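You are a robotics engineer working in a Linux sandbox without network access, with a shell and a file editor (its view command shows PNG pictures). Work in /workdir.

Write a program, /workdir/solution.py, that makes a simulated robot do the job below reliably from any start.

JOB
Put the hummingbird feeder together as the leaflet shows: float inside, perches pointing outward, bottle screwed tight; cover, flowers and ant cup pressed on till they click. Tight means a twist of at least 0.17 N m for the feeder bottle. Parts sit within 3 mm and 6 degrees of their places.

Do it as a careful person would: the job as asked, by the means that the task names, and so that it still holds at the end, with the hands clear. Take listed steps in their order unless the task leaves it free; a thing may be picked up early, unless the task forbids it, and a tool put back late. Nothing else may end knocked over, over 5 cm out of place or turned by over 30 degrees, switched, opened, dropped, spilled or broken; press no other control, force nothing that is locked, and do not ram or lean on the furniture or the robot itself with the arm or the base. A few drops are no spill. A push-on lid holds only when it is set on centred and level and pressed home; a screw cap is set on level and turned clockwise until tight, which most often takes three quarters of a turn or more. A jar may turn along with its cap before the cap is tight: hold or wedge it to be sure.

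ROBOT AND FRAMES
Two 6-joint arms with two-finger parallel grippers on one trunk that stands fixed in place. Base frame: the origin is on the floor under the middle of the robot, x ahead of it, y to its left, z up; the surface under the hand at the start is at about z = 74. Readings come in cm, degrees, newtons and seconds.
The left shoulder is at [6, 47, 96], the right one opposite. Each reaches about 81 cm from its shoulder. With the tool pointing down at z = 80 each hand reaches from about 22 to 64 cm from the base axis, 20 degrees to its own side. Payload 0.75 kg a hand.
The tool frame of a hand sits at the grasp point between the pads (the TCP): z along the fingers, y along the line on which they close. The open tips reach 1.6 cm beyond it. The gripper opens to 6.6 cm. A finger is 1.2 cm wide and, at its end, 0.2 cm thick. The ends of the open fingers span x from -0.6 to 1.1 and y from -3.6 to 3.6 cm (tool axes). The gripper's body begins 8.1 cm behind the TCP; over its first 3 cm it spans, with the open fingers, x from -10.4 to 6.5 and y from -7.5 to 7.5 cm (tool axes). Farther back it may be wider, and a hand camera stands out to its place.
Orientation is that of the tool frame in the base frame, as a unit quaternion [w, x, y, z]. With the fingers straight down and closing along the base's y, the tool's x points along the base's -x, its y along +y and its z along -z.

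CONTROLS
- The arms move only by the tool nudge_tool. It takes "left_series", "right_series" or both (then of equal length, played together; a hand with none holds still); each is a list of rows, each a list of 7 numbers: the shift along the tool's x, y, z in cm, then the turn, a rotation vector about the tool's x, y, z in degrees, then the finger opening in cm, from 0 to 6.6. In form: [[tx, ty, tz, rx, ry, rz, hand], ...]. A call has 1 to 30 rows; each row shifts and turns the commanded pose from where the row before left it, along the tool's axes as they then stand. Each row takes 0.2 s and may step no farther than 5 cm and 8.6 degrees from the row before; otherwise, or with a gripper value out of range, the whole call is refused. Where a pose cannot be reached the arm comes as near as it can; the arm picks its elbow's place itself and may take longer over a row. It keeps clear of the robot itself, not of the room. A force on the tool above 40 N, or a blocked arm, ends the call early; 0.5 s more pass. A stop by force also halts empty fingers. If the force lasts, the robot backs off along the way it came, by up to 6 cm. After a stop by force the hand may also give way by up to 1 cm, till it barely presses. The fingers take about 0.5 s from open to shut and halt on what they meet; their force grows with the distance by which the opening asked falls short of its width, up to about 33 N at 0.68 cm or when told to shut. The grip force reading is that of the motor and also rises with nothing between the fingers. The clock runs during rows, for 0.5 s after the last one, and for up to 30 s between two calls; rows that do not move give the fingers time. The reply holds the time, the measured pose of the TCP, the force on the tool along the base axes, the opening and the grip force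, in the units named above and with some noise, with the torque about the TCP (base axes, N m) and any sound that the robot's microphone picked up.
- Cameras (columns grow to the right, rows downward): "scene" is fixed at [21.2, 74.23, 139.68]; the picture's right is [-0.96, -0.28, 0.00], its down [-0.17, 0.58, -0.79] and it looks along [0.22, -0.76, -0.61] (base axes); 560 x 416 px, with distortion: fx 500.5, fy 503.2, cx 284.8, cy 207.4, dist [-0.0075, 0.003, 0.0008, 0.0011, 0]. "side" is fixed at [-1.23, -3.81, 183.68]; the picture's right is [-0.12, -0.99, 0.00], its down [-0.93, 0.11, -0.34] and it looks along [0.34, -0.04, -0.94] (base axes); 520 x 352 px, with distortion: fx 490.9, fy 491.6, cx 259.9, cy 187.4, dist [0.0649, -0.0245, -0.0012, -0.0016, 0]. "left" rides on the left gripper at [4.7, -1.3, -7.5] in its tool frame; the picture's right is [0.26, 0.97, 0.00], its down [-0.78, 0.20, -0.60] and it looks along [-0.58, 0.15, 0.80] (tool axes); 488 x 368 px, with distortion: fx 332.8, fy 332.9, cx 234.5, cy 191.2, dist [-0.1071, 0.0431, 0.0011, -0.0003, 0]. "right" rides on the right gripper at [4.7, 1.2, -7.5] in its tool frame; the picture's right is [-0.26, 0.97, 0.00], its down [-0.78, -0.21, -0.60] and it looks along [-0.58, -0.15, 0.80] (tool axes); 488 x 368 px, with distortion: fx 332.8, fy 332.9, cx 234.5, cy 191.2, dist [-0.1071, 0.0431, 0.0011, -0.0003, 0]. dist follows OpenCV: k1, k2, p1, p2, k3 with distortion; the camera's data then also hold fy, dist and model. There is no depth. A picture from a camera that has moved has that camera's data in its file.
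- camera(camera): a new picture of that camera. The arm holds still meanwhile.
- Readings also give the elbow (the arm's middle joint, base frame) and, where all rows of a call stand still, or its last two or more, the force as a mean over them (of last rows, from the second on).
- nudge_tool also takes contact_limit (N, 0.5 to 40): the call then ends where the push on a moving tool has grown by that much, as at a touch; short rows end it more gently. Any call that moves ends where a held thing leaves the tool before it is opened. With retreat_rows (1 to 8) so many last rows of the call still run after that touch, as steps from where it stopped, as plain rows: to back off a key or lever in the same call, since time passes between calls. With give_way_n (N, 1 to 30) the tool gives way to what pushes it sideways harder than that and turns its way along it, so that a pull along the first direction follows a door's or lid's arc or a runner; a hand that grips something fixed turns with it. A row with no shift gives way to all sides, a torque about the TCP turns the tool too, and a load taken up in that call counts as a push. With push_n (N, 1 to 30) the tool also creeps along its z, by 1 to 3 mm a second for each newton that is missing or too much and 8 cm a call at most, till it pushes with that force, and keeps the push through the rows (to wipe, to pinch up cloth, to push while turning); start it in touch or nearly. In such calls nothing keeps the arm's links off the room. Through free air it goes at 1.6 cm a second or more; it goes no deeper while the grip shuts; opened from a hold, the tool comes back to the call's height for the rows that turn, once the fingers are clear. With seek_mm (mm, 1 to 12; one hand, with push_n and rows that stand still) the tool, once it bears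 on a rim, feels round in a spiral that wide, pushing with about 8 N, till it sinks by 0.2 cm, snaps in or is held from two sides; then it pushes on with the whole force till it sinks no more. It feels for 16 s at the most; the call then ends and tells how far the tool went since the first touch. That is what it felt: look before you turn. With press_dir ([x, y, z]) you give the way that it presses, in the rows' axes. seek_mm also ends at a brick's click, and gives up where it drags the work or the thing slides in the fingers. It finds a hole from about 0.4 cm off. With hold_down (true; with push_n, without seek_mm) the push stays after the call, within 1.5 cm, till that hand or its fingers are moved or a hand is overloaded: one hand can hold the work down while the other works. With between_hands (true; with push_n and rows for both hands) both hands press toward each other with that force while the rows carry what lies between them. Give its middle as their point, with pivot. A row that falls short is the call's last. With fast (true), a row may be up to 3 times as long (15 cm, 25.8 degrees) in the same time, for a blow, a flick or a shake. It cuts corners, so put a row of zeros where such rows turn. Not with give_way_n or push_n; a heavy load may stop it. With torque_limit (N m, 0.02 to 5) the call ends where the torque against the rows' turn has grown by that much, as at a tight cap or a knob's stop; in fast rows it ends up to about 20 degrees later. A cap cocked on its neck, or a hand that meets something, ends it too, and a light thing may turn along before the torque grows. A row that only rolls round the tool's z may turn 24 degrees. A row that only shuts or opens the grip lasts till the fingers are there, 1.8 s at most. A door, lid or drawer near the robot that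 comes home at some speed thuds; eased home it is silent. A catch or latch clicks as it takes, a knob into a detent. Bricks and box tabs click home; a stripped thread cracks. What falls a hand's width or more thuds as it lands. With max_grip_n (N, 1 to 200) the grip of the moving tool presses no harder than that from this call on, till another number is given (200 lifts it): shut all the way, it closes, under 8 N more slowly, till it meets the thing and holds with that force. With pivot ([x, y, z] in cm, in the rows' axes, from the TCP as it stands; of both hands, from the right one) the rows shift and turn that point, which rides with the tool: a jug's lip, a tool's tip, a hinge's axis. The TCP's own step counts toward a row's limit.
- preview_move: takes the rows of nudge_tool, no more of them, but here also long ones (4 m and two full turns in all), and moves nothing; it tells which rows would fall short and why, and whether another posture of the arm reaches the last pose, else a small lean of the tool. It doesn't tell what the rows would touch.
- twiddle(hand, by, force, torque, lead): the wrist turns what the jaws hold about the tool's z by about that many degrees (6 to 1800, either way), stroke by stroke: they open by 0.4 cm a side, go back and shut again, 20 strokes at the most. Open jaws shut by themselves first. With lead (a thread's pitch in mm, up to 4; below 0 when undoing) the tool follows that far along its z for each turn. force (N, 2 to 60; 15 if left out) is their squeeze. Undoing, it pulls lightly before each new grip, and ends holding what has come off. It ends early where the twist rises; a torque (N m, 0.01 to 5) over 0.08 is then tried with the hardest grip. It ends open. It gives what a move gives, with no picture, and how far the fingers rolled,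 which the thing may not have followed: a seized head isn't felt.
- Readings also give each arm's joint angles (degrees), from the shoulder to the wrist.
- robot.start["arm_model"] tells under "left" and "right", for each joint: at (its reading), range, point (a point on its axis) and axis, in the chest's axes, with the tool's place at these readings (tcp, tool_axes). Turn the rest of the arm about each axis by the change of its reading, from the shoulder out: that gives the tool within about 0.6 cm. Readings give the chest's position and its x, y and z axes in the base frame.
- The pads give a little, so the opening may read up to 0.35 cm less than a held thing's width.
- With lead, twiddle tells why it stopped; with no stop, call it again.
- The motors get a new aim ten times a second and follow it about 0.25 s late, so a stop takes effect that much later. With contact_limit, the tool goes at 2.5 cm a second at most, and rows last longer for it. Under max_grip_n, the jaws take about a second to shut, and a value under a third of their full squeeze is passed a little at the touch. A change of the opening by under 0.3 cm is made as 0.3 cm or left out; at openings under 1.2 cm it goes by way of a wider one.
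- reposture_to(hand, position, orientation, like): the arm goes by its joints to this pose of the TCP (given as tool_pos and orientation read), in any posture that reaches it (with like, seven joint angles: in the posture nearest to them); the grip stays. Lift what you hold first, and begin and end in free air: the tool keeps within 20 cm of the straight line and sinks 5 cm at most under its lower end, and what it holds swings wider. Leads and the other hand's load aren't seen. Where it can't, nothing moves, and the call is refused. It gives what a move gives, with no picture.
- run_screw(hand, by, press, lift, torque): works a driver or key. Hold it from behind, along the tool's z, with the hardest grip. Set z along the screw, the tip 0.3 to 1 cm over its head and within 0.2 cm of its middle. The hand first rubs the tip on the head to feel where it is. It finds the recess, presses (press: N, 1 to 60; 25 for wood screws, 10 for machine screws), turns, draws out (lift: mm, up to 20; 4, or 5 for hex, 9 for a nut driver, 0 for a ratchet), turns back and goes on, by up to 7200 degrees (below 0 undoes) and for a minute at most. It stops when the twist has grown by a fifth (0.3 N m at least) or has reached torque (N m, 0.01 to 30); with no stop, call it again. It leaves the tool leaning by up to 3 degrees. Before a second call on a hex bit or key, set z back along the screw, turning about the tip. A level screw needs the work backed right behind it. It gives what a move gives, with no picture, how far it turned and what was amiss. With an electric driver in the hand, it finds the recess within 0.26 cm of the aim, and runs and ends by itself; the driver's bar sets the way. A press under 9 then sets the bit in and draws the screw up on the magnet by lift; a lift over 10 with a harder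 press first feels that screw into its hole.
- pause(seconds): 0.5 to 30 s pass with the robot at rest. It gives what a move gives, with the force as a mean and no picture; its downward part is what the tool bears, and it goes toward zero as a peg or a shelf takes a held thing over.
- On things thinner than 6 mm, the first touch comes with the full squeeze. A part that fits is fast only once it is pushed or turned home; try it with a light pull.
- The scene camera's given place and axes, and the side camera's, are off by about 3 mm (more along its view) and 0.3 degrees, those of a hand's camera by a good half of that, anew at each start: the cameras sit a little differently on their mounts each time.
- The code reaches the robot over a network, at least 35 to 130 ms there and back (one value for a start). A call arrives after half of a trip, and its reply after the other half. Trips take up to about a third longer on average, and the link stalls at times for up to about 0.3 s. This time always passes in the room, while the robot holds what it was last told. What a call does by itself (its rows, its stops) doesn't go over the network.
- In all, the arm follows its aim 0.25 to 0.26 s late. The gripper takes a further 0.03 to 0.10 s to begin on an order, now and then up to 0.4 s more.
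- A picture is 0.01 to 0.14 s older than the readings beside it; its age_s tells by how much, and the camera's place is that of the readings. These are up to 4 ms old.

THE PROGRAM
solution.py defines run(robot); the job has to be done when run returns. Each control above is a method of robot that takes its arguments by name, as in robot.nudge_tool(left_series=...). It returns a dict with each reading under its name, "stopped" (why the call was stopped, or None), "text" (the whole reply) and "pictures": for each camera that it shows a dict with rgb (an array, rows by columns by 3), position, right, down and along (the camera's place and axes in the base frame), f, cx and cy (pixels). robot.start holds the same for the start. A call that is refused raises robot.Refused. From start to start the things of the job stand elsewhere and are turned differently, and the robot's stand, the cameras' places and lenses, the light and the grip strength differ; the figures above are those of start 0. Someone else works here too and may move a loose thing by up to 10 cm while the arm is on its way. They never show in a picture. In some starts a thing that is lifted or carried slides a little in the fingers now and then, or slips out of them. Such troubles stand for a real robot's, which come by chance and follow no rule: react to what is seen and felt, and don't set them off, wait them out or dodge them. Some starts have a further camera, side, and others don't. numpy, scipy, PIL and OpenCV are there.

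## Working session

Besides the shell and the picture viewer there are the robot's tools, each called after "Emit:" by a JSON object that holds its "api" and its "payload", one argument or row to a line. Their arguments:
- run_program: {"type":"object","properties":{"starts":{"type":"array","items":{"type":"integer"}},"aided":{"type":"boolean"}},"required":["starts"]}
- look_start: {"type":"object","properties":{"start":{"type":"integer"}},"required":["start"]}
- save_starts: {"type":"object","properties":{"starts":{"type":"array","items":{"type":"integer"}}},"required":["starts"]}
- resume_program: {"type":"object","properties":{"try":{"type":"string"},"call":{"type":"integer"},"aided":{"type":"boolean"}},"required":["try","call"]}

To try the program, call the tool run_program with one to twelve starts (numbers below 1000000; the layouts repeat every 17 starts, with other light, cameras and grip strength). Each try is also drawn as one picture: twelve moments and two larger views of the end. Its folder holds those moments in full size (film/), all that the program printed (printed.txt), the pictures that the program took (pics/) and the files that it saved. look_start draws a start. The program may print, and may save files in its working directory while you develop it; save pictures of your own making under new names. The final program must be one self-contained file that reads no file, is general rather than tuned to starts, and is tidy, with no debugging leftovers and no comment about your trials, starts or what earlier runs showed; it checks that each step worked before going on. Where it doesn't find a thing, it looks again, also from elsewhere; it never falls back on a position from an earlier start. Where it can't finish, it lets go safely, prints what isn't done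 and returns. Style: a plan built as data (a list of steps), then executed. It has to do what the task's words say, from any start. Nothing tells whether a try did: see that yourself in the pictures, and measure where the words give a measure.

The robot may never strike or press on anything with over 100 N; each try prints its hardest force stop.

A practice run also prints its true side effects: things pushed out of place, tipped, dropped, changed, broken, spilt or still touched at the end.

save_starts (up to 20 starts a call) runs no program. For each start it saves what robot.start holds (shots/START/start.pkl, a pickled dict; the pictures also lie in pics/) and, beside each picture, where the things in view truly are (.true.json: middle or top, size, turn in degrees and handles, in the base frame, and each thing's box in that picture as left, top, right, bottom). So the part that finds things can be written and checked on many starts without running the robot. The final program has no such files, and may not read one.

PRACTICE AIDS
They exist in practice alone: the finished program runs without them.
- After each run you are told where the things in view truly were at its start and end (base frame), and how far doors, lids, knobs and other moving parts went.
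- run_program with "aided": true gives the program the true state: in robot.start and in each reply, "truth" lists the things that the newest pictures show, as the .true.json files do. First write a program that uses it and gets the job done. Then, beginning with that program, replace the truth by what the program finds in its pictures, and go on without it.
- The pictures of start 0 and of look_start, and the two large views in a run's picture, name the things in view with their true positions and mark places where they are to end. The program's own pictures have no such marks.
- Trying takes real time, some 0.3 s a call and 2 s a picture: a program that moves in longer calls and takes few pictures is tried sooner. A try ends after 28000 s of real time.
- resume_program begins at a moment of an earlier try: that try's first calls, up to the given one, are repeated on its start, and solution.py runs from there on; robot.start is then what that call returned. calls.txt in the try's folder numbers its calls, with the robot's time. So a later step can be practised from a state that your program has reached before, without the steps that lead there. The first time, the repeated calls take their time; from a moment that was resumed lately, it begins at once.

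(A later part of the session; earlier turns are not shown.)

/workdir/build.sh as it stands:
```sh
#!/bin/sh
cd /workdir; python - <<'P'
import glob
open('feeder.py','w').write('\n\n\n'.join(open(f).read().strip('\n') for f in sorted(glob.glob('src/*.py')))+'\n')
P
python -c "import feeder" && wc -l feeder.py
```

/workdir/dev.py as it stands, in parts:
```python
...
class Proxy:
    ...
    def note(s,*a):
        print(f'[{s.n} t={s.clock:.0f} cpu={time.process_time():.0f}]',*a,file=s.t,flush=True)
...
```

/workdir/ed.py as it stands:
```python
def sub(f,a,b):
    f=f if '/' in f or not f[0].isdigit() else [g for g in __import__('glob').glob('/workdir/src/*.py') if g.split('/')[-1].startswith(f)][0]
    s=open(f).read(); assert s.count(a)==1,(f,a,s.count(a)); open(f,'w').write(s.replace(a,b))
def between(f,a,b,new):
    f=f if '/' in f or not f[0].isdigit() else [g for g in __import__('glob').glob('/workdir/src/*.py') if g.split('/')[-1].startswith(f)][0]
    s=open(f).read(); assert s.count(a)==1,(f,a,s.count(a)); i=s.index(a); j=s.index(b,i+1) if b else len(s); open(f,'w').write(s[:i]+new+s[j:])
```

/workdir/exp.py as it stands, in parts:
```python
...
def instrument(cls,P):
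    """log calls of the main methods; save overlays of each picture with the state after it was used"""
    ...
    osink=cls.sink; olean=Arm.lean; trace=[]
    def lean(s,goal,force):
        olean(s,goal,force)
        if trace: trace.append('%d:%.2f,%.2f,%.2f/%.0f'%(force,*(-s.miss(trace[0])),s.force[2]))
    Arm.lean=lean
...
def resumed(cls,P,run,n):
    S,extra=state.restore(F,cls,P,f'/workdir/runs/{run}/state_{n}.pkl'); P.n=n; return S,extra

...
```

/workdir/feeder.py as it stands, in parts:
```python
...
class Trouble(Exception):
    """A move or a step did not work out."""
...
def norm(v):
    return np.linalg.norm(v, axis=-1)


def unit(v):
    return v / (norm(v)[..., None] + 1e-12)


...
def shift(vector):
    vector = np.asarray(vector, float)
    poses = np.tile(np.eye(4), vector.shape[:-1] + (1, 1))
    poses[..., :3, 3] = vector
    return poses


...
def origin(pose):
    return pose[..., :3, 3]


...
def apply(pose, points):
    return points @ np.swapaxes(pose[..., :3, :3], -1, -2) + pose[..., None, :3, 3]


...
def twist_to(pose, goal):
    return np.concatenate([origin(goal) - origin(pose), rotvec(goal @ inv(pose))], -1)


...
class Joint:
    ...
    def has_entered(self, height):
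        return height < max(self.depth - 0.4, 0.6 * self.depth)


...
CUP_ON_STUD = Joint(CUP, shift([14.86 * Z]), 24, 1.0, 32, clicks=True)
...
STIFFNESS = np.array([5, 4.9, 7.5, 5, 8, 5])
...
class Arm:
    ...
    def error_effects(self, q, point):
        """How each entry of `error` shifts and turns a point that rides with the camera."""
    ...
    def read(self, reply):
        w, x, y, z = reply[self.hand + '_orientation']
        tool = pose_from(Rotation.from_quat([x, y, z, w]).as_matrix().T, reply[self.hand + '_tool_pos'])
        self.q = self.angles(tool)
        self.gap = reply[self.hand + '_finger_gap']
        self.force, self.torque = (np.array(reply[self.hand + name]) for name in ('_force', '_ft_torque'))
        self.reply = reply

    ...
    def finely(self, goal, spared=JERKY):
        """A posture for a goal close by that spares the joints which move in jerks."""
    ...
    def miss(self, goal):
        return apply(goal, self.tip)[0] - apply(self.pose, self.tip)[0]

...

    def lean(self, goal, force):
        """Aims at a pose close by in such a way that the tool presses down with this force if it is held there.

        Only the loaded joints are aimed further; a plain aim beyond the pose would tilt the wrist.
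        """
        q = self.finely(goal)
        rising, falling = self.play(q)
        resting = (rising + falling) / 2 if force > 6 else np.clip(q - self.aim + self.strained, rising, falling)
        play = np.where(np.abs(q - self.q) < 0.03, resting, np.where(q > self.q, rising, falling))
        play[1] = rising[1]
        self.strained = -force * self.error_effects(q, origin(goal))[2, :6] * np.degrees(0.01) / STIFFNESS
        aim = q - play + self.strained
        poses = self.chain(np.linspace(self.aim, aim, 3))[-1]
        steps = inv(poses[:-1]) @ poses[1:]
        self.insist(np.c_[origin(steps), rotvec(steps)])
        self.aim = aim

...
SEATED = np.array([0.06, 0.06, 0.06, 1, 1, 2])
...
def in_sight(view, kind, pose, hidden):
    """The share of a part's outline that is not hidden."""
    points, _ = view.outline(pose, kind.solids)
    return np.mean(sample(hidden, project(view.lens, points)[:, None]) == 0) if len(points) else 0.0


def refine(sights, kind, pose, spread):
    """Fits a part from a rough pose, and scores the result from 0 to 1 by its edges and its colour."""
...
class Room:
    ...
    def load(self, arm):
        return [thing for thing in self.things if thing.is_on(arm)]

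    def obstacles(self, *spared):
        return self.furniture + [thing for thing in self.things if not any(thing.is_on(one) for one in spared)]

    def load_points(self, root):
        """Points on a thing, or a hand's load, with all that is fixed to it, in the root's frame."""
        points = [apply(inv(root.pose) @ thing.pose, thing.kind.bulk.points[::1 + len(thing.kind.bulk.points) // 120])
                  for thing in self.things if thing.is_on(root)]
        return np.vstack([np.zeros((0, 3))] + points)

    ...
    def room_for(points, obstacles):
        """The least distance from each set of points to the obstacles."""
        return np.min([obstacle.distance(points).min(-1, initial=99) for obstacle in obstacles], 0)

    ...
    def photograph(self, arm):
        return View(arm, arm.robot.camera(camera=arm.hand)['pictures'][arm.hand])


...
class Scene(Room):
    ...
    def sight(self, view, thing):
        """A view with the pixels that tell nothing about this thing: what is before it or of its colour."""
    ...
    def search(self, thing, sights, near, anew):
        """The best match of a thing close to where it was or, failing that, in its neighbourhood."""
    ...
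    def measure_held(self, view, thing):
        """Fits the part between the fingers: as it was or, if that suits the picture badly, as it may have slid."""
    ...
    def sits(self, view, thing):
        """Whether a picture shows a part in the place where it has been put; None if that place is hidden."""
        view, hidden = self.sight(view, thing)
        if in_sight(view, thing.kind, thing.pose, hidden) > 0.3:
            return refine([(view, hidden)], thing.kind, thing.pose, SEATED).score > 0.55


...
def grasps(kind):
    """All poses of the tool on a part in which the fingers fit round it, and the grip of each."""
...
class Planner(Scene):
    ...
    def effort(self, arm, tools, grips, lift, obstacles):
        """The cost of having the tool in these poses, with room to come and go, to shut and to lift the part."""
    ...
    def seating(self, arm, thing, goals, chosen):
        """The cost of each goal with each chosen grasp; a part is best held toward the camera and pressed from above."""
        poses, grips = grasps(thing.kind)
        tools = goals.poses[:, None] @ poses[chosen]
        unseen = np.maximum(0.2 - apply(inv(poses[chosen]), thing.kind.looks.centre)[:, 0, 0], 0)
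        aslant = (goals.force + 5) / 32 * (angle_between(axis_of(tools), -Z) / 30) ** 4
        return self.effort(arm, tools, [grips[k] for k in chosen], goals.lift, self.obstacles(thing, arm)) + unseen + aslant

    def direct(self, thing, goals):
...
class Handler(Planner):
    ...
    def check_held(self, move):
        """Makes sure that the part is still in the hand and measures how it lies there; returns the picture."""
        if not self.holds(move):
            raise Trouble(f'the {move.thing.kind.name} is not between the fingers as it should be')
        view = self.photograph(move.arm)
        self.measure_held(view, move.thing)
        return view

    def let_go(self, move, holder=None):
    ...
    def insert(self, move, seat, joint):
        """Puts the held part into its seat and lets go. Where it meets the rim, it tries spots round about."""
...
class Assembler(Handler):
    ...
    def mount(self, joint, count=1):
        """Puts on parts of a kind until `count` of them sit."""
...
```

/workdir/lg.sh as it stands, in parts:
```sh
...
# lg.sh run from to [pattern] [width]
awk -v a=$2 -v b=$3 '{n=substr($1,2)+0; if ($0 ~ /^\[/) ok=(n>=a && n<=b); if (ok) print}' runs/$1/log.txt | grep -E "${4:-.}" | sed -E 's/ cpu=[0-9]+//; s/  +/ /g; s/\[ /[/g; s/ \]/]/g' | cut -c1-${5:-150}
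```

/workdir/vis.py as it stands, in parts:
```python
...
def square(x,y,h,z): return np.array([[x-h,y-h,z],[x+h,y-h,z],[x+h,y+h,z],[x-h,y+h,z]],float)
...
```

```bash
cd /workdir && cat e2.py | head -70; echo ------; cat e3.py | head -60; for r in 025 026 027; do echo == $r; cut -c1-170 runs/${r}_start24/log.txt | sed -E 's/ cpu=[0-9]+//; s/  +/ /g' | head -40; done
```

```text
from exp import *
def go(robot):
    P=Proxy(robot); S=Assembler(P); arm=S.arms[1]; me=int(os.getcwd().split('start')[1])
    cmd=[arm.chain(arm.aim)[-1]]; osend=arm.send
    def send(rows,**k):
        r=osend(rows,**k)
        for row in np.array(rows): cmd[0]=cmd[0]@shift(row[:3])@rot(row[3:6])
        return r
    arm.send=send
    def say(t,g): P.note(t,'miss',-arm.miss(g),'tilt %.1f'%norm(twist_to(arm.pose,g)[3:]),'q-cmd',(arm.q-arm.angles(cmd[0]))[[0,1,2,4]],'q-aim',(arm.q-arm.aim)[[0,1,2,4]])
    of=arm.follow
    for x,tilt in ((41,0),(51,0),(57,0),(62,0),(66,-30),(50,25)):
        g=shift([x,-47,79.5])@turn(Y,tilt)@DOWN@turn(Z,30*me); arm.follow=of; arm.tip=np.array([0,0,3.])
        if np.isnan(arm.solve(shift(5*Z)@g)).any(): continue
        arm.follow([arm.solve(shift(5*Z)@g)]); arm.follow([arm.solve(shift(2*Z)@g)]); arm.slide(shift(.6*Z)@g); P.note('POSE',x,tilt,np.array(arm.play(arm.q))[:,1]); say('slid',g); P.pause(seconds=1.5); arm.send(np.zeros((1,6))); say('wait',g)
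        def f(path,**k): of(path,**k); say('  settle',g)
        arm.follow=f; g=shift([.15,.1,0])@g; arm.settle(shift(.5*Z)@g,.05); h=-arm.miss(g)[2]
        for _ in range(6):
            arm.lean(shift((h-.22)*Z)@g,0); h=-arm.miss(g)[2]; say('  lean',g)
    arm.follow=of; S.park(arm)
------
from exp import *
def setup(robot,run,pk,n,hand,dq):
    P=Proxy(robot); instrument(Assembler,P); F.print=lambda *a:P.note('PRINT',*a)
    S,_=state.restore(F,Assembler,P,f'/workdir/runs/{run}/{pk}.pkl'); P.n=n
    arm=next(a for a in S.arms if a.hand==hand); arm.read(robot.start); arm.aim=arm.q-np.array(dq); arm.opening=0
    arm.strained=-15*arm.error_effects(arm.q,origin(arm.pose))[2,:6]*np.degrees(.01)/STIFFNESS
    return P,S,arm
def go(robot):
    P,S,arm=setup(robot,'021_start24','trouble_727',700,'right',[.1,-1.1,-.6,-.2,.5,0])
    feeder=S.feeder; arm.tip=PAD
    def say(*a): P.note('EXP',*a,'F',arm.force,'T',arm.torque,'p',origin(arm.pose)-origin(feeder.pose),'gap',arm.gap,arm.reply.get('heard') or '',(arm.reply['stopped'] or '')[:20])
    def ramp(top=32):
        arm.snaps=0
        for f in range(4,top+1,4):
            arm.lean(arm.pose,f)
            if arm.snaps: say('ramp',f); break
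        else: say('ramp end')
        n=arm.snaps; arm.lean(arm.pose,0); arm.snaps=0; return n
    def ramp(top=32):
        arm.snaps=0; g=arm.pose; tr=[]
        for f in range(4,top+1,4):
            arm.lean(g,f); m=-arm.miss(g); tr.append('%.2f,%.2f/%.0f,%.0f'%(m[0],m[2],arm.force[0],arm.force[2]))
            if arm.snaps: break
        P.note('EXP ramp',F.STIFFNESS,arm.snaps,' '.join(tr))
        n=arm.snaps; arm.lean(g,0); arm.snaps=0; return n
    def regrip(z):
        arm.grip(6.2); S.locate(feeder,[S.photograph(arm)])
        g=shift((origin(feeder.pose)-origin(arm.pose))*[1,1,0]+(feeder.pose[2,3]+z-arm.pose[2,3])*Z)@arm.pose; arm.tip=np.zeros(3); arm.slide(g); arm.settle(g,.08); arm.grip(0); say('regripped')
    def truth():
        S.photograph(arm); P.note('EXP truth',[(t['name'][7:],np.round(t['centre'],2).tolist(),t['tilt']) for t in P.truth if t['name'] in('feeder cover','feeder base')])
    def lift():
        g=arm.pose; arm.slide(shift(1.5*Z)@g); say('lifted'); truth()
        arm.slide(shift(.3*Z)@g)
        for z in (.1,-.1): arm.lean(shift(z*Z)@g,0)
        say('down'); truth()
    def reseat(h):
        g=arm.pose; arm.slide(shift(h*Z)@g); say('lifted'); truth()
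        arm.slide(shift(.8*Z)@g); arm.settle(shift(.8*Z)@g,.06)
        for z in (.5,.25,0,-.15): arm.lean(shift(z*Z)@g,0)
        say('down'); truth(); n=ramp(36); truth(); return n
    def ramp2(top=39):
        arm.snaps=0; g=arm.pose; tr=[]
        for f in range(6,60,3):
            arm.lean(arm.pose,f); m=-arm.miss(g); tr.append('%.2f,%.2f/%.0f,%.0f'%(m[0],m[2],arm.force[0],arm.force[2]))
            if arm.snaps or arm.force[2]>top: break
        P.note('EXP ramp',arm.snaps,' '.join(tr)); truth()
        n=arm.snaps; arm.lean(arm.pose,0); arm.snaps=0; return n
    def poke():
        spots=apply(S.cover_seat,lathe((3.3,1.07),sides=8))[1::2]
        P.note('EXP spots',spots.tolist())
        turns=(about_z(16)[:,None,None]@turn(Y,np.arange(0,53,7.5))[:,None]@DOWN@about_z(4)).reshape(-1,4,4)@shift(-PAD)
        turns=shift(-np.outer(apply(turns,finger_points(0))[...,2].min(1),Z))@turns
        tools=(shift(spots)[:,None]@turns).reshape(-1,4,4)
        tips=Grip((0,0,0),[],-1.3,0)
        cost=S.effort(arm,shift(.7*Z)@feeder.pose@tools,[tips]*len(tools),.5,S.obstacles(arm))
        tool=tools[cost.argmin()]; P.note('EXP cost',cost.min(),np.isfinite(cost).sum(),angle_between(axis_of(tool),-Z))
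        arm.opening=arm.gap=0
        S.go_to(arm,shift(.7*Z)@feeder.pose@tool@shift(-HOVER*Z)); S.locate(feeder,[S.photograph(arm)])
        arm.tip=PAD; home=feeder.pose@tool; arm.slide(shift(.7*Z)@home); arm.settle(shift(.7*Z)@home,.1); S.photograph(arm)
        S.sink(arm,home,Joint(COVER,None,0,.9,25)); n=arm.snaps; say('poked',n); truth()
== 025
[700 t=930] EXP start F [-7.4 0. 19.4] T [ 0.09 -0.14 0. ] p [ 0.16 -0.06 16.99] gap 4.48 snap, pop 
[701 t=930] EXP released F [-1.4 1. 11.2] T [-0.06 0.06 -0.02] p [ 0.14 -0.05 17.01] gap 4.48 
[703 t=931] locate feeder False [ 0. 0. -0. 0. -0. 0.] score 0.89 share 0.92 pts 46 ERR [-0.4 0.1 0. ] tilt 0/0
[707 t=936] grip right 5.04 [-0.5 -0.9 2.4] 32.6
[707 t=936] EXP regripped F [-0.5 -0.9 2.4] T [-0.01 -0.24 0. ] p [ 0.05 -0.08 11.38] gap 5.04 
[708 t=937] EXP lifted F [ 0.6 0.2 -3.5] T [-0.02 -0.11 0.02] p [-0.13 0.04 11.92] gap 5.04 
[709 t=937] EXP truth [('base', [55.9, -45.5, 75.3], 0), ('cover', [55.9, -45.3, 78.2], 1)]
[716 t=943] EXP down F [-1.3 -0.5 3.7] T [ 0.03 -0.02 0.03] p [ 0.16 -0.07 11.82] gap 5.04 
[717 t=943] EXP truth [('base', [56.0, -45.4, 75.3], 0), ('cover', [56.3, -45.5, 78.1], 0)]
[726 t=952] EXP ramp [5. 4.9 7. 5. 8. 5. ] 0 -0.01,-0.02/-1,3 -0.17,-0.43/-2,2 -0.12,-0.47/-4,9 -0.11,-0.48/-0,10 -0.11,-0.50/-1,13 -0.11,-0.52/-0,16 -0.10,-0.5
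[728 t=953] EXP truth [('base', [56.0, -45.5, 75.3], 0), ('cover', [56.1, -45.5, 77.7], 1)]
[729 t=954] EXP lifted F [ 0.4 0.8 -2.9] T [ 0.01 -0.02 -0.01] p [-0.1 -0.03 13.86] gap 5.04 
[730 t=954] EXP truth [('base', [55.9, -45.5, 75.3], 0), ('cover', [56.0, -45.4, 80.1], 1)]
[737 t=961] EXP down F [-1.5 0.4 5.7] T [ 0.07 0.05 -0.03] p [ 0.15 -0.06 11.39] gap 5.04 
[738 t=961] EXP truth [('base', [56.1, -45.5, 75.3], 0), ('cover', [56.2, -45.5, 77.7], 1)]
[747 t=969] EXP ramp [5. 4.9 7. 5. 8. 5. ] 0 0.02,-0.02/-1,8 0.01,-0.03/-2,9 0.03,-0.09/-3,13 0.05,-0.10/-2,16 0.05,-0.11/-1,20 0.05,-0.17/-6,33 0.05,-0.17/-5,2
[749 t=970] EXP truth [('base', [56.2, -45.5, 75.3], 0), ('cover', [56.2, -45.5, 77.6], 1)]
[750 t=972] EXP lifted F [ 0.6 -0.4 -4.1] T [-0.04 -0.08 0.04] p [ 0.28 -0.09 15.05] gap 5.04 
[751 t=972] EXP truth [('base', [56.1, -45.5, 75.3], 0), ('cover', [56.3, -45.6, 81.3], 1)]
[761 t=981] EXP down F [-3.4 -0.6 4.8] T [0.17 0.09 0. ] p [ 0.22 -0.03 11.4 ] gap 5.04 
[762 t=981] EXP truth [('base', [56.2, -45.5, 75.3], 0), ('cover', [56.2, -45.5, 77.7], 1)]
[771 t=990] EXP ramp [5. 4.9 7. 5. 8. 5. ] 0 0.07,-0.03/-4,7 0.08,-0.07/-3,10 0.10,-0.09/-4,16 0.10,-0.10/-2,17 0.11,-0.10/-4,20 0.11,-0.19/-4,34 0.10,-0.18/-5,
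[773 t=990] EXP truth [('base', [56.3, -45.5, 75.3], 0), ('cover', [56.3, -45.5, 77.6], 1)]
[774 t=992] EXP lifted F [ 0.9 -0.2 -3.2] T [ 0.04 -0.08 0.01] p [ 0.35 -0.04 12.33] gap 5.04 
[775 t=992] EXP truth [('base', [56.3, -45.5, 75.3], 0), ('cover', [56.3, -45.5, 78.6], 1)]
[778 t=994] EXP down F [ 0.3 -0.5 0.5] T [0.12 0.05 0. ] p [ 0.24 -0.13 11.46] gap 5.04 
[779 t=994] EXP truth [('base', [56.2, -45.7, 75.3], 0), ('cover', [56.2, -45.6, 77.7], 1)]
== 026
[700 t=930] EXP start F [-7.4 0. 19.4] T [ 0.09 -0.14 0. ] p [ 0.16 -0.06 16.99] gap 4.48 snap, pop 
[701 t=930] EXP released F [-1.3 1. 11.2] T [-0.06 0.07 -0.02] p [ 0.13 -0.05 17.01] gap 4.48 
[703 t=932] EXP truth [('base', [56.2, -45.5, 75.3], 0), ('cover', [56.0, -45.6, 80.4], 1)]
[711 t=941] EXP down F [-0.5 0.5 3.6] T [-0.09 0.08 -0.04] p [ 0.19 -0.06 17.16] gap 4.48 
[712 t=941] EXP truth [('base', [56.3, -45.5, 75.3], 0), ('cover', [56.3, -45.5, 77.6], 0)]
[718 t=947] EXP ramp [5. 4.9 7. 5. 8. 5. ] 0 0.02,-0.01/-2,4 0.02,-0.02/-3,7 0.03,-0.04/-3,12 0.03,-0.07/-2,16 0.04,-0.09/-4,18 0.05,-0.11/-2,21
[721 t=949] locate feeder False [ 0. 0. -0. 0. -0. 0.] score 0.77 share 0.75 pts 40 ERR [-0.5 0.1 0. ] tilt 0/0
[727 t=955] grip right 5.04 [5.5 0.6 3.7] 32.7
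[727 t=955] EXP regripped F [5.5 0.6 3.7] T [0.01 0.05 0.03] p [-0.02 -0.04 11.39] gap 5.04 
[728 t=955] EXP truth [('base', [56.2, -45.5, 75.3], 0), ('cover', [56.1, -45.5, 77.6], 0)]
[740 t=967] EXP ramp 0 -0.04,-0.02/1,10 -0.03,-0.04/-0,15 -0.02,-0.05/2,18 -0.01,-0.06/2,19 -0.00,-0.10/0,21 -0.01,-0.19/-0,24 -0.01,-0.19/-0,26 0.00,-0.20/1,30 0.0
[741 t=967] EXP truth [('base', [56.1, -45.5, 75.3], 0), ('cover', [56.0, -45.5, 77.5], 0)]
[744 t=969] locate feeder True [ 0.03 0.02 0.21 -0.03 -0.08 -0.23] score 0.92 share 0.86 pts 66 ERR [-0.3 0.1 0.2] tilt 0/0
[746 t=971] grip right 5.04 [ 2.7 -0.5 -0.7] 33.2
[746 t=971] EXP regripped F [ 2.7 -0.5 -0.7] T [-0.06 0.11 -0.03] p [ 0.02 0.07 11.6 ] gap 5.04 
[747 t=971] EXP truth [('base', [56.1, -45.5, 75.3], 0), ('cover', [56.2, -45.5, 77.5], 0)]
[759 t=983] send right 2 {} gap 5.04 F [-3.3, -0.4, 2.9] T [-0.01, -0.17, 0.0] {'stopped': 'stopped in row 2 (right hand): the force on the tool passed its limit 
[759 t=983] Traceback (most recent call last):
 File "/workdir/e3.py", line 58, in go
 if ramp2(37)>0: say('RESEATED'); break
 ~~~~~^^^^
 File "/workdir/e3.py", line 44, in ramp2
 arm.lean(arm.pose,f); m=-arm.miss(g); tr.append('%.2f,%.2f/%.0f,%.0f'%(m[0],m[2],arm.force[0],arm.force[2]))
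 ~~~~~~~~^^^^^^^^^^^^
 File "/workdir/exp.py", line 49, in lean
 olean(s,goal,force)
 ~~~~~^^^^^^^^^^^^^^
 File "/workdir/feeder.py", line 528, in lean
 self.insist(np.c_[origin(steps), rotvec(steps)])
 ~~~~~~~~~~~^^^^^^^^^^^^^^^^^^^^^^^^^^^^^^^^^^^^^
 File "/workdir/feeder.py", line 445, in insist
 raise Trouble(f"the {self.hand} arm was stopped: {reply['stopped'] or 'out of reach'}")
feeder.Trouble: the right arm was stopped: stopped in row 2 (right hand): the force on the tool passed its limit at 40 N (the readings are from after the stop); the comma

== 027
[700 t=930] EXP start F [-7.4 0. 19.4] T [ 0.09 -0.14 0. ] p [ 0.16 -0.06 16.99] gap 4.48 snap, pop 
[701 t=930] EXP released F [-1.4 1. 11.2] T [-0.06 0.06 -0.02] p [ 0.14 -0.05 17.01] gap 4.48 
[703 t=931] locate feeder False [ 0. 0. -0. 0. -0. 0.] score 0.89 share 0.92 pts 46 ERR [-0.4 0.1 0. ] tilt 0/0
[705 t=935] grip right 5.04 [-2.2 0.4 6.4] 32.4
[705 t=935] EXP regripped F [-2.2 0.4 6.4] T [ 0.06 -0.26 -0.01] p [ 0.01 -0.04 11.36] gap 5.04 
[706 t=935] EXP truth [('base', [56.0, -45.5, 75.3], 0), ('cover', [56.0, -45.5, 77.6], 1)]
[715 t=944] EXP ramp 0 -0.00,-0.06/1,14 0.01,-0.06/-1,15 0.02,-0.07/-1,17 0.03,-0.09/1,22 0.03,-0.10/-1,23 0.05,-0.13/-7,23 0.05,-0.17/-8,28 0.05,-0.18/-8,28 0.03,-
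[716 t=944] EXP truth [('base', [56.0, -45.5, 75.3], 0), ('cover', [56.1, -45.5, 77.5], 0)]
[719 t=945] EXP truth [('base', [56.0, -45.5, 75.3], 0), ('cover', [56.1, -45.5, 77.5], 0)]
[721 t=946] locate feeder True [ 0.09 0.03 0.16 -0. 0.04 -0.48] score 0.94 share 0.89 pts 68 ERR [-0.2 0.1 0.2] tilt 0/0
[724 t=950] grip right 5.04 [-2. -0.7 -0.6] 32.8
[724 t=950] EXP regripped F [-2. -0.7 -0.6] T [ 0.06 0.03 -0.02] p [ 0.06 -0.02 11.17] gap 5.04 
[725 t=951] EXP lifted F [ 0.4 -0.2 -3.2] T [-0.02 -0.07 0.03] p [-0.02 0.01 11.9 ] gap 5.04 
[726 t=951] EXP truth [('base', [56.2, -45.5, 75.3], 0), ('cover', [56.1, -45.5, 78.2], 1)]
[729 t=953] EXP down F [-2. 0. 0.7] T [-0.03 0.09 -0.01] p [-0.02 0.05 11.32] gap 5.04 
[730 t=953] EXP truth [('base', [56.1, -45.4, 75.3], 0), ('cover', [56.1, -45.4, 77.7], 0)]
[732 t=954] locate feeder True [ 0.04 0.07 0.17 -0.01 -0.03 -0.68] score 0.91 share 0.86 pts 82 ERR [-0.2 0.1 0.3] tilt 0/0
[735 t=958] grip right 5.04 [-1. -0.6 3.5] 33.1
[735 t=958] EXP regripped F [-1. -0.6 3.5] T [ 0.05 -0.18 0. ] p [ 0. -0.05 11.3 ] gap 5.04 
[736 t=958] EXP truth [('base', [56.2, -45.4, 75.3], 0), ('cover', [56.2, -45.5, 77.6], 0)]
[745 t=966] EXP ramp 0 0.01,-0.03/-2,8 0.02,-0.06/-2,13 0.06,-0.09/-3,16 0.06,-0.12/-1,19 0.06,-0.13/-1,21 0.07,-0.14/-3,24 0.07,-0.15/-4,26 0.08,-0.16/-2,29 0.03,-
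[746 t=966] EXP truth [('base', [56.2, -45.4, 75.3], 0), ('cover', [56.2, -45.5, 77.5], 0)]
[749 t=968] EXP truth [('base', [56.2, -45.4, 75.3], 0), ('cover', [56.2, -45.5, 77.5], 0)]
[751 t=969] locate feeder True [ 0.1 0.02 -0.13 0.02 0.02 -0.04] score 0.96 share 0.94 pts 78 ERR [-0.2 0.1 0.2] tilt 0/0
[754 t=972] grip right 5.04 [0.7 0.2 1.2] 33.5
[754 t=972] EXP regripped F [0.7 0.2 1.2] T [-0.01 0.05 -0.04] p [ 0.09 0.01 11.22] gap 5.04 
[755 t=973] EXP lifted F [ 1.5 -0.4 -3.1] T [ 0.02 -0.05 0.07] p [-0.18 0.11 12.19] gap 5.04 
[756 t=973] EXP truth [('base', [56.1, -45.4, 75.3], 0), ('cover', [56.1, -45.3, 78.6], 1)]
[759 t=976] EXP down F [-3.5 0.7 8. ] T [ 0.11 -0.07 0.05] p [ 0.11 -0.01 11.7 ] gap 5.04 
[760 t=976] EXP truth [('base', [56.1, -45.4, 75.3], 0), ('cover', [56.4, -45.5, 78.1], 0)]
[762 t=977] locate feeder True [-0.14 0.02 -0.07 -0.02 0. 0.04] score 0.74 share 0.61 pts 56 ERR [-0.3 0.1 0.1] tilt 0/0
[769 t=983] grip right 5.01 [-9.1 -2. 25.3] 33.1
[769 t=983] EXP regripped F [-9.1 -2. 25.3] T [ 0.21 -0.92 0.11] p [ 0.22 0.08 11.55] gap 5.01 
[770 t=983] EXP truth [('base', [56.1, -45.4, 75.3], 0), ('cover', [56.5, -45.4, 78.0], 1)]
[771 t=984] EXP ramp 0 0.01,-0.02/-9,31
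[772 t=984] EXP truth [('base', [56.1, -45.4, 75.3], 0), ('cover', [56.5, -45.4, 78.0], 1)]
[775 t=986] EXP truth [('base', [56.1, -45.4, 75.3], 0), ('cover', [56.5, -45.4, 78.0], 1)]
[777 t=988] locate feeder False [ 0. 0. -0.12 0.02 -0.02 0. ] score 0.79 share 0.67 pts 48 ERR [-0.3 0.1 0. ] tilt 0/0
[781 t=991] send right 1 {} gap 6.19 F [-2.7, -1.5, 3.5] T [0.02, -0.17, 0.0] {'stopped': 'stopped in row 1 (right hand): the force on the tool passed its limit a
[781 t=991] Traceback (most recent call last):
```

```bash
cd /workdir && python k6.py 20 | cut -c1-150; python k6.py 19 | cut -c1-150
```

```text
020_start10 640 right R 53 z-axis [ 0.38  0.3  -0.88] y-axis [ 0.65 -0.76  0.02] snap
     -5 dp [0. 0. 0.] drot [0. 0. 0.] F [-1.03 -0.5   1.6 ] T [ 0.01  0.09 -0.01] 4.44
     -1 dp [ 0.22  0.04 -0.08] drot [ 0.26 -0.66 -0.39] F [-5.39  0.99 15.8 ] T [ 0.07 -0.16 -0.03] 4.44
     0 dp [ 0.23  0.06 -0.2 ] drot [ 0.07 -0.62  0.08] F [-7.64  0.22 19.4 ] T [0.09 0.01 0.12] 4.44
020_start11 687 right R 54 z-axis [ 0.03 -0.07 -1.  ] y-axis [-0.39  0.92 -0.08] snap
     -5 dp [0. 0. 0.] drot [0. 0. 0.] F [ 0.59 -0.58  5.4 ] T [ 0.08  0.14 -0.01] 4.37
     -1 dp [ 0.03  0.01 -0.04] drot [-0.04 -0.11  0.  ] F [-0.51 -0.31 17.9 ] T [ 0.08  0.13 -0.03] 4.37
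     0 dp [-0.   -0.01 -0.12] drot [-0.04 -0.11  0.08] F [-5.98 -0.95 20.2 ] T [0.27 0.15 0.05] 4.37
020_start14 561 right R 56 z-axis [ 0.02  0.05 -1.  ] y-axis [-0.29  0.96  0.04] snap
     -6 dp [0. 0. 0.] drot [0. 0. 0.] F [-0.17  0.71 -0.7 ] T [-0.03  0.06 -0.02] 4.37
     -1 dp [ 0.15  0.03 -0.4 ] drot [ 0.05 -0.5  -0.33] F [-1.76 -0.53 18.3 ] T [-0.02  0.23  0.  ] 4.37
     0 dp [ 0.1   0.02 -0.51] drot [-0.02 -0.35 -0.33] F [-4.31 -0.7  25.1 ] T [0.09 0.26 0.03] 4.37
020_start15 872 right R 58 z-axis [ 0.07  0.12 -0.99] y-axis [ 0.82 -0.58 -0.01] snap
     -7 dp [0. 0. 0.] drot [0. 0. 0.] F [ 7.71 -0.28  2.2 ] T [-0.   -0.05  0.01] 4.36
     -1 dp [ 0.07  0.01 -0.16] drot [ 0.1  -0.46 -0.02] F [ 1.45  0.9  16.5 ] T [ 0.09 -0.01 -0.02] 4.36
     0 dp [ 0.1  -0.04 -0.18] drot [ 0.1  -0.58 -0.03] F [-8.88 -0.09 20.9 ] T [-0.33 -0.23 -0.02] 4.36
020_start16 568 right R 43 z-axis [-0.06 -0.02 -1.  ] y-axis [ 1.   -0.01 -0.06] snap
     -6 dp [0. 0. 0.] drot [0. 0. 0.] F [0.94 0.5  0.2 ] T [-0.02  0.09 -0.03] 4.48
     -1 dp [ 0.11 -0.   -0.21] drot [ 0.08 -0.66  0.  ] F [-4.13  1.25 17.5 ] T [ 0.02 -0.    0.  ] 4.48
     0 dp [ 0.08  0.   -0.28] drot [ 0.05 -0.25  0.  ] F [-2.76 -0.4  19.1 ] T [ 0.03 -0.09 -0.03] 4.48
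020_start4 562 right R 54 z-axis [ 0.02  0.   -1.  ] y-axis [-0.36  0.93 -0.01] snap
     -5 dp [0. 0. 0.] drot [0. 0. 0.] F [ 0.61 -0.2   0.7 ] T [-0.02  0.03  0.  ] 4.34
     -1 dp [ 0.03 -0.01 -0.5 ] drot [-0.03 -0.47 -0.07] F [-5.11 -0.61 15.2 ] T [-0.01  0.05  0.03] 4.34
     0 dp [ 0.01 -0.02 -0.56] drot [-0.21 -0.29 -0.07] F [-6.19 -0.61 17.  ] T [-0.49 -0.11 -0.02] 4.34
020_start5 1160 right R 35 z-axis [-0.01  0.02 -1.  ] y-axis [-0.99  0.13  0.01] snap
     -6 dp [0. 0. 0.] drot [0. 0. 0.] F [-0.7   0.09  5.2 ] T [0.01 0.07 0.02] 4.46
     -1 dp [ 0.01 -0.03 -0.05] drot [ 0.06 -0.41 -0.09] F [-2.8  -0.05 17.7 ] T [0.02 0.06 0.  ] 4.46
     0 dp [-0.01 -0.04 -0.16] drot [ 0.15 -0.17 -0.09] F [-3.59 -0.76 19.3 ] T [ 0.08 -0.32  0.  ] 4.46
019_start0 860 right R 55 z-axis [-0.01  0.06 -1.  ] y-axis [-0.91 -0.42 -0.01] snap
     -4 dp [0. 0. 0.] drot [0. 0. 0.] F [-6.71  0.95  4.4 ] T [-0.07 -0.03 -0.04] 4.38
     -1 dp [-0.01 -0.01 -0.04] drot [ 0.07 -0.5  -0.13] F [-3.82 -0.26 15.3 ] T [-0.07 -0.01  0.01] 4.38
     0 dp [-0.08 -0.02 -0.14] drot [ 0.07 -0.5  -0.13] F [ 1.2   0.21 19.2 ] T [-0.22  0.21 -0.01] 4.38
019_start12 1311 right R 30 z-axis [ 0.03  0.01 -1.  ] y-axis [0.92 0.4  0.03] snap
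     -4 dp [0. 0. 0.] drot [0. 0. 0.] F [-0.2   0.47  1.7 ] T [0.04 0.09 0.01] 4.46
     -1 dp [ 0.07  0.   -0.21] drot [-0.16 -0.05  0.16] F [-2.31  0.86 13.1 ] T [ 0.01 -0.05 -0.01] 4.46
     0 dp [ 0.05  0.03 -0.31] drot [-0.01 -0.26  0.16] F [-4.37  1.47 19.  ] T [-0.04  0.28 -0.02] 4.46
019_start2 1090 right R 52 z-axis [-0.07  0.01 -1.  ] y-axis [-0.72  0.7   0.05] snap
     -5 dp [0. 0. 0.] drot [0. 0. 0.] F [-4.68  0.9   3.3 ] T [0.03 0.06 0.02] 4.46
     -1 dp [ 0.05 -0.09 -0.06] drot [-0.03 -0.23  0.  ] F [-4.22  0.69 15.8 ] T [ 0.01 -0.04  0.  ] 4.46
     0 dp [-0.   -0.08 -0.12] drot [ 0.02  0.11 -0.  ] F [-5.32 -0.24 16.9 ] T [ 0.05  0.04 -0.01] 4.46
```

```bash
cd /workdir && cp -r src scratch/src_ctx8a && python - <<'P'
from ed import *
sub('20',"""    def lean(self, goal, force):
        \"\"\"Aims at a pose close by in such a way that the tool presses down with this force if it is held there.

        Only the loaded joints are aimed further; a plain aim beyond the pose would tilt the wrist.
        \"\"\"
        q = self.finely(goal)
""","""    def lean(self, goal, force, sideways=(0, 0)):
        \"\"\"Aims at a pose close by in such a way that the tool presses down with this force if it is held there.

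        Only the loaded joints are aimed further; a plain aim beyond the pose would tilt the wrist.
        \"\"\"
        q = self.finely(goal)
""")
sub('20',"""        self.strained = -force * self.error_effects(q, origin(goal))[2, :6] * np.degrees(0.01) / STIFFNESS
""","""        self.strained = np.r_[sideways, -force] @ self.error_effects(q, origin(goal))[:3, :6] * np.degrees(0.01) / STIFFNESS
""")
sub('70',"""        return self.effort(arm, tools, [grips[k] for k in chosen], goals.lift, self.obstacles(thing, arm)) + unseen + aslant
""","""        cramped = self.room_for(apply(goals.poses, thing.kind.bulk.points), self.obstacles(thing, arm, self.feeder)) < 0.4
        cost = self.effort(arm, tools, [grips[k] for k in chosen], goals.lift, self.obstacles(thing, arm))
        return np.where(cramped[:, None], np.inf, cost + unseen + aslant)
""")
P
sed -i 's/    def lean(s,goal,force):/    def lean(s,goal,force,*a):/; s/        olean(s,goal,force)$/        olean(s,goal,force,*a)/' exp.py
python - <<'P'
s=open('/workdir/exp.py').read()
s=s.replace("trace.append('%d:%.2f,%.2f,%.2f/%.0f'%(force,*(-s.miss(trace[0])),s.force[2]))","trace.append('%d:%.2f,%.2f,%.2f/%.0f,%.0f,%.0f'%(force,*(-s.miss(trace[0])),*s.force))")
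open('/workdir/exp.py','w').write(s)
P
cat stats.py | head -30; cat dev.py | head -60; cat state.py
```

```text
import re,glob,sys,collections
rows=collections.defaultdict(list)
for d in sorted(sum([glob.glob(f'runs/{r}_start*') for r in sys.argv[1:]],[])):
    cur=None
    for l in open(d+'/log.txt'):
        m=re.search(r'MOVE next_move (\S+) (.+?) (left|right) w (\S+) tilts (\d+) (\d+).* to \[\s*(\S+)\s+(\S+)',l)
        if m:
            sh=(6,47 if m[3]=='left' else -47); dist=((float(m[7])-6)**2+(float(m[8])-sh[1])**2)**.5
            cur=[d[5:].replace('_start','s'),m[4],int(m[6]),round(dist),[]]
            if 'RELAY' not in l: rows[m[2]].append(cur)
        m=re.search(r'SINK (\S+) snapped (\S+) (.*)',l)
        if m and cur: cur[4].append('%s%s/%d'%(m[1],'*' if int(m[2])>0 else '',len(m[3].split())))
for k,v in rows.items():
    print('==',k)
    by=collections.defaultdict(list)
    for r in v:
        if r[4]: by[r[2]//8*8].append(r)
    for t in sorted(by):
        first=[r for r in by[t] if len(r[4])==1]
        print(' tilt',t,'n',len(by[t]),'first go',len(first),'steps',[int(r[4][0].split('/')[1]) for r in first])
        for r in by[t]:
            if len(r[4])>1: print('     ',*r[:4],' '.join(r[4]))
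"""development helpers: logging proxy, truth"""
import pickle, time, sys, os, json, numpy as np
import cv2; cv2.setNumThreads(1)
np.set_printoptions(precision=2,suppress=True,linewidth=200)
class Proxy:
    def __init__(s,robot):
        s.robot=robot; s.start=robot.start; s.Refused=robot.Refused; s.n=0; s.log=[]; s.truth=robot.start.get('truth'); s.clock=robot.start.get('clock',0); s.tag=''
        s.f=open('calls.pkl','wb'); s.t=open('log.txt','w'); s.last=robot.start
    def note(s,*a):
        print(f'[{s.n} t={s.clock:.0f} cpu={time.process_time():.0f}]',*a,file=s.t,flush=True)
    def __getattr__(s,name):
        f=getattr(s.robot,name)
        def call(**k):
            r=f(**k); s.n+=1; s.clock=r.get('clock',s.clock)
            if 'truth' in r and r['truth'] and name=='camera': s.truth=r['truth']
            if 'left_tool_pos' in r: s.last=r
            q={a:b for a,b in r.items() if a!='pictures'}
            q['pictures']={c:{a:b for a,b in p.items() if a!='rgb'} for c,p in r.get('pictures',{}).items()}
            pickle.dump((s.n,name,k,q,s.tag),s.f); s.f.flush(); return r
        return call
def load(run):
    out=[]; f=open(f'/workdir/runs/{run}/calls.pkl','rb')
    while True:
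        try: out.append(pickle.load(f))
        except EOFError: return out
NAMES={'feeder base':'base','feeder float':'float','feeder cover':'cover','feeder flower':'flower','feeder perch':'perch','feeder bottle':'bottle','ant cup':'ant cup'}
def truth_pose(F,t):
    kind={k.name:k for k in F.PARTS}[NAMES[t['name']]]
    R=F.turn(F.Z,t['yaw'])@F.turn(F.Y,t['tilt']); c={'perch':[1.4,0,-.85],'bottle':[0,0,6.35],'ant cup':[0,0,1.9]}.get(kind.name,kind.looks.centre)
    return kind,F.shift(t['centre'])@R@F.shift(-np.array(c,float))
"""pickling the workshop for resume"""
import pickle, numpy as np
def table(F): return {('k',i):k for i,k in enumerate(F.PARTS+F.BLOCKS)}
def save(F,S,path,extra=None):
    T={id(k):n for n,k in table(F).items()}; rb=S.arms[0].robot
    class P(pickle.Pickler):
        def persistent_id(s,o): return 'robot' if o is rb else T.get(id(o))
    P(open(path,'wb')).dump((S.__dict__,extra))
def restore(F,cls,robot,path):
    T=table(F)
    class U(pickle.Unpickler):
        def persistent_load(s,n): return robot if n=='robot' else T[n]
    S=cls.__new__(cls); d,extra=U(open(path,'rb')).load(); S.__dict__.update(d)
    for a in S.arms: a.__dict__.setdefault('sounds',F.Counter())
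    return S,extra
```

```bash
cd /workdir && cat runs/02[01]_*/log.txt runs/030_*/log.txt | grep measure_held | python -c "
import sys,re,collections
d=collections.defaultdict(list)
for l in sys.stdin:
    m=re.search(r'measure_held (.+?) (\d\.\d\d)/(\d+) .*?(ERR.*)?$',l); d[m[1]].append((float(m[2]),int(m[3]),(m[4] or '').replace('  ',' ')))
for k,v in d.items():
    print(k,len(v),[x for x in v if x[0]<.55][:30])
"; cat runs/02[01]_*/log.txt runs/030_*/log.txt | grep -E "sits .* (True|False)" | python -c "
import sys,re,collections,numpy as np
d=collections.defaultdict(list)
for l in sys.stdin:
    m=re.search(r'sits (.+?) (True|False) .*share (\S+) pts (\d+) (?:ERR \[(.*)\] tilt (\d+)/(\S+))?',l)
    if not m[5]: continue
    bad=np.linalg.norm([float(x) for x in m[5].split()])>.8 or float(m[7])>6
    d[m[1],m[2],bad].append((float(m[3]),int(m[4])))
for k,v in d.items(): print(k,len(v),sorted(v)[:22])
"
```

```text
float 92 [(0.48, 62, 'ERR [ 0.2 -0. -0. ] tilt 0/1')]
cover 86 []
feeder 64 [(0.49, 131, 'ERR [0.4 0.5 0.1] tilt 1/1'), (0.39, 147, 'ERR [-0.4 -0.1 0.1] tilt 1/1'), (0.5, 198, 'ERR [-0.3 0.  0.3] tilt 1/1'), (0.52, 139, 'ERR [ 0.3 -0.  0.1] tilt 0/0'), (0.53, 140, 'ERR [0.5 0.2 0.1] tilt 1/1'), (0.53, 130, 'ERR [-0.4 -0.  0. ] tilt 1/1'), (0.48, 113, 'ERR [-0.4 -0.2 0.1] tilt 1/1'), (0.54, 162, 'ERR [-0.2 0.2 0. ] tilt 0/0'), (0.53, 237, 'ERR [0.3 0. 0.1] tilt 1/1')]
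flower 401 [(0.53, 49, 'ERR [ 0.1 0.1 -0.1] tilt 1/2'), (0.54, 55, 'ERR [ 0.2 0.1 -0.1] tilt 0/1'), (0.53, 54, 'ERR [ 0.2 0.1 -0.1] tilt 0/1'), (0.54, 53, 'ERR [ 0.2 0.1 -0.1] tilt 0/1'), (0.5, 44, 'ERR [ 0.1 -0.1 -0.1] tilt 1/1'), (0.5, 46, 'ERR [ 0.1 -0. -0. ] tilt 1/1'), (0.52, 48, 'ERR [ 0.1 -0.1 -0.1] tilt 0/0')]
perch 473 [(0.36, 42, 'ERR [-0.7 -0.1 -0.4] tilt 90/118'), (0.54, 63, 'ERR [-0.5 -0.1 -0.4] tilt 14/31'), (0.42, 76, 'ERR [ 0.8 -0.1 0.2] tilt 1/0'), (0.11, 19, 'ERR [ 0.1 -0.1 -0.8] tilt 0/28')]
bottle 81 [(0.52, 172, 'ERR [ 0. -0. 0.] tilt 7/6'), (0.52, 179, 'ERR [0. 0. 0.1] tilt 6/5'), (0.45, 159, 'ERR [0. 0.1 0.1] tilt 7/7'), (0.47, 160, 'ERR [-0. -0.  0.1] tilt 13/12'), (0.46, 177, 'ERR [-0. -0. 0.] tilt 0/1'), (0.47, 164, 'ERR [-0.  0.  0.1] tilt 9/9'), (0.51, 170, 'ERR [-0.1 -0.  0. ] tilt 15/15'), (0.53, 198, 'ERR [ 0. 0. -0.] tilt 1/2'), (0.47, 179, 'ERR [-0.4 0.1 0. ] tilt 1/0'), (0.45, 142, 'ERR [-0.4 0.3 0.2] tilt 1/1'), (0.54, 200, 'ERR [ 0.3 -0.3 0.1] tilt 2/2'), (0.4, 110, 'ERR [ 0.5 0.5 -0. ] tilt 3/3'), (0.48, 248, 'ERR [-0.1 -0.2 0. ] tilt 1/0'), (0.48, 152, 'ERR [ 0.1 -0.1 0.2] tilt 1/1'), (0.45, 134, 'ERR [ 0.2 -0.2 0.2] tilt 14/13'), (0.48, 129, 'ERR [0.4 0.1 0.1] tilt 12/12'), (0.48, 130, 'ERR [-0.1 0.  0. ] tilt 11/12'), (0.38, 99, 'ERR [-0.3 0.2 0.1] tilt 6/7'), (0.32, 88, 'ERR [-0.2 0.3 0.2] tilt 1/1'), (0.46, 141, 'ERR [0. 0.6 0. ] tilt 1/0'), (0.54, 148, 'ERR [-0.2 0.4 0.1] tilt 8/8'), (0.52, 156, 'ERR [-0.  0.5 0.1] tilt 0/1'), (0.5, 159, 'ERR [-0.5 0.2 0.2] tilt 91/90'), (0.42, 132, 'ERR [-0.4 0.1 0.3] tilt 90/88'), (0.54, 160, 'ERR [-0.6 0.3 0. ] tilt 16/16'), (0.49, 143, 'ERR [0.3 0.1 0. ] tilt 6/6'), (0.41, 120, 'ERR [0.5 0.1 0.1] tilt 0/1'), (0.47, 130, 'ERR [ 1. -0.  0.1] tilt 1/0'), (0.52, 185, 'ERR [ 0.2 -0.1 -0.1] tilt 0/1'),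 (0.44, 117, 'ERR [-0.3 0.4 0.1] tilt 5/4')]
ant cup 109 []
('float', 'True', False) 25 [(0.8, 117), (0.82, 120), (0.88, 139), (0.89, 127), (0.9, 131), (0.91, 125), (0.91, 127), (0.91, 127), (0.92, 131), (0.92, 135), (0.92, 140), (0.93, 130), (0.93, 132), (0.93, 135), (0.94, 138), (0.94, 139), (0.95, 135), (0.95, 138), (0.95, 138), (0.95, 139), (0.95, 143), (0.96, 134)]
('perch', 'True', False) 159 [(0.45, 21), (0.47, 19), (0.61, 23), (0.63, 22), (0.65, 39), (0.66, 35), (0.66, 37), (0.68, 23), (0.68, 27), (0.69, 31), (0.7, 51), (0.71, 71), (0.72, 70), (0.72, 88), (0.73, 61), (0.74, 80), (0.75, 39), (0.76, 65), (0.76, 66), (0.77, 66), (0.77, 83), (0.78, 49)]
('bottle', 'True', False) 20 [(0.55, 78), (0.64, 88), (0.73, 84), (0.73, 105), (0.76, 118), (0.8, 78), (0.8, 118), (0.81, 122), (0.82, 123), (0.86, 149), (0.87, 131), (0.88, 115), (0.89, 116), (0.89, 117), (0.9, 76), (0.9, 180), (0.93, 172), (0.94, 135), (0.95, 128), (0.96, 81)]
('perch', 'True', np.True_) 18 [(0.51, 85), (0.74, 73), (0.78, 73), (0.8, 74), (0.82, 105), (0.84, 87), (0.86, 65), (0.86, 96), (0.93, 93), (0.94, 114), (0.94, 116), (0.95, 106), (0.95, 118), (0.97, 39), (0.97, 116), (0.98, 119), (0.99, 121), (1.0, 33)]
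('float', 'True', np.True_) 3 [(0.79, 106), (0.88, 127), (0.89, 124)]
('bottle', 'True', np.True_) 2 [(0.78, 100), (0.89, 117)]
('perch', 'False', np.True_) 2 [(0.06, 6), (0.16, 17)]
('perch', 'False', False) 2 [(0.0, 0), (0.59, 22)]
```

```bash
cd /workdir && python - <<'P'
from ed import *
sub('70',"""        cramped = self.room_for(apply(goals.poses, thing.kind.bulk.points), self.obstacles(thing, arm, self.feeder)) < 0.4
""","""        points = apply(goals.poses, np.vstack([thing.kind.bulk.points, self.load_points(thing)]))
        cramped = self.room_for(points, self.obstacles(thing, arm, self.feeder)[1:]) < 0.4
""")
sub('60',"""            return refine([(view, hidden)], thing.kind, thing.pose, SEATED).score > 0.55""",
"""            match = refine([(view, hidden)], thing.kind, thing.pose, SEATED)
            return min(match.score, match.share - 0.05) > 0.55""")
sub('80',"""        view = self.photograph(move.arm)
        self.measure_held(view, move.thing)
        return view
""","""        view, thing = self.photograph(move.arm), move.thing
        if self.measure_held(view, thing).share < 0.25 and in_sight(view, thing.kind, thing.pose, self.sight(view, thing)[1]) > 0.3:
            raise Trouble(f'the {thing.kind.name} has turned in the fingers')
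        return view
""")
P
./build.sh
cat > e4.py <<'P'
"""cup press experiments from 030_start35 call 508; variant in /workdir/variant.json"""
from exp import *
import json
def go(robot,run='030_start35',n=508):
    V=json.load(open('/workdir/variant.json'))
    P=Proxy(robot); instrument(Assembler,P); F.print=lambda *a:P.note('PRINT',*a)
    S,_=resumed(Assembler,P,run,n); S.random=np.random.default_rng(V['seed']); P.note('VARIANT',V)
    out=lambda arm:unit((origin(arm.pose)-arm.shoulder)*[1,1,0])
    oseat=S.seating
    def seating(arm,thing,goals,chosen):
        tools=goals.poses[:,None]@grasps(thing.kind)[0][chosen]; r=unit((origin(tools)-arm.shoulder)*[1,1,0])
        along=np.square((tools[...,:3,1]*r).sum(-1))
        return oseat(arm,thing,goals,chosen)+5*(1-along if V['y']=='radial' else along)
    S.seating=seating
    def say(arm,p0,*a):
        r=out(arm); B=np.array([r,np.cross(Z,r),Z]); tw=twist_to(p0,arm.pose)
        P.note('EXP',*a,'dp',B@tw[:3],'drot',B@tw[3:],'F',B@arm.force,'T',B@arm.torque,arm.reply.get('heard') or '')
    def sink(arm,home,joint):
        height,push,snaps,side=-arm.miss(home)[2],0,arm.sounds['snap'],np.zeros(2)
        for _ in range(40):
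            inside,pressing=joint.has_entered(height),min(arm.force[2],push)>7
            step=0.4 if inside and height>0.6 else 0.22
            if inside and arm.force[2]>6: side=np.clip(side+V['gain']*arm.force[:2],-9,9)
            arm.lean(arm.pose if pressing else shift((height-step)*Z)@home,push,side)
            say(arm,home,'push %.0f side %s'%(push,side))
            progress,height=height+arm.miss(home)[2],-arm.miss(home)[2]
            if arm.sounds['snap']>snaps or height<-.5: break
            if progress>.06: continue
            if inside and arm.force[2]<32 and push<36: push+=3.5 if arm.force[2]>5 else 1.5
            elif not inside and push<(4 if arm.force[2]<3 else 1): push+=1.5
            else: break
        if arm.sounds['snap']>snaps and not arm.sounds['pop']:
            d=np.array([out(arm),np.cross(Z,out(arm))])[:,:2].T@V['dir']
            for f in np.arange(0,40,1.5):
                arm.lean(arm.pose,V['hold'],side+f*d); say(arm,home,'ramp %.1f'%f)
                if arm.sounds['pop'] or norm(arm.miss(home)[:2])>1: break
        if arm.sounds['snap']>snaps: raise SystemExit
        arm.lean(arm.pose,0); return height,False
    S.sink=sink
    try: S.mount(CUP_ON_STUD)
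    except SystemExit: pass
    except Exception: P.note(traceback.format_exc())
P
cat > solution.py <<'P'
import sys; sys.path.insert(0,'/workdir')
from e4 import go
def run(robot): go(robot)
P
echo '{"seed":1,"y":"radial","gain":0.7,"dir":[1,0],"hold":20}' > variant.json; ls runs/030_start35/*.pkl | tr '\n' ' '; python -c "import e4"
```

```text
2047 feeder.py
runs/030_start35/calls.pkl runs/030_start35/state_0.pkl runs/030_start35/state_107.pkl runs/030_start35/state_144.pkl runs/030_start35/state_172.pkl runs/030_start35/state_197.pkl runs/030_start35/state_233.pkl runs/030_start35/state_258.pkl runs/030_start35/state_279.pkl runs/030_start35/state_307.pkl runs/030_start35/state_350.pkl runs/030_start35/state_378.pkl runs/030_start35/state_415.pkl runs/030_start35/state_448.pkl runs/030_start35/state_508.pkl runs/030_start35/state_545.pkl runs/030_start35/state_551.pkl runs/030_start35/state_70.pkl runs/030_start35/trouble_551.pkl 
```

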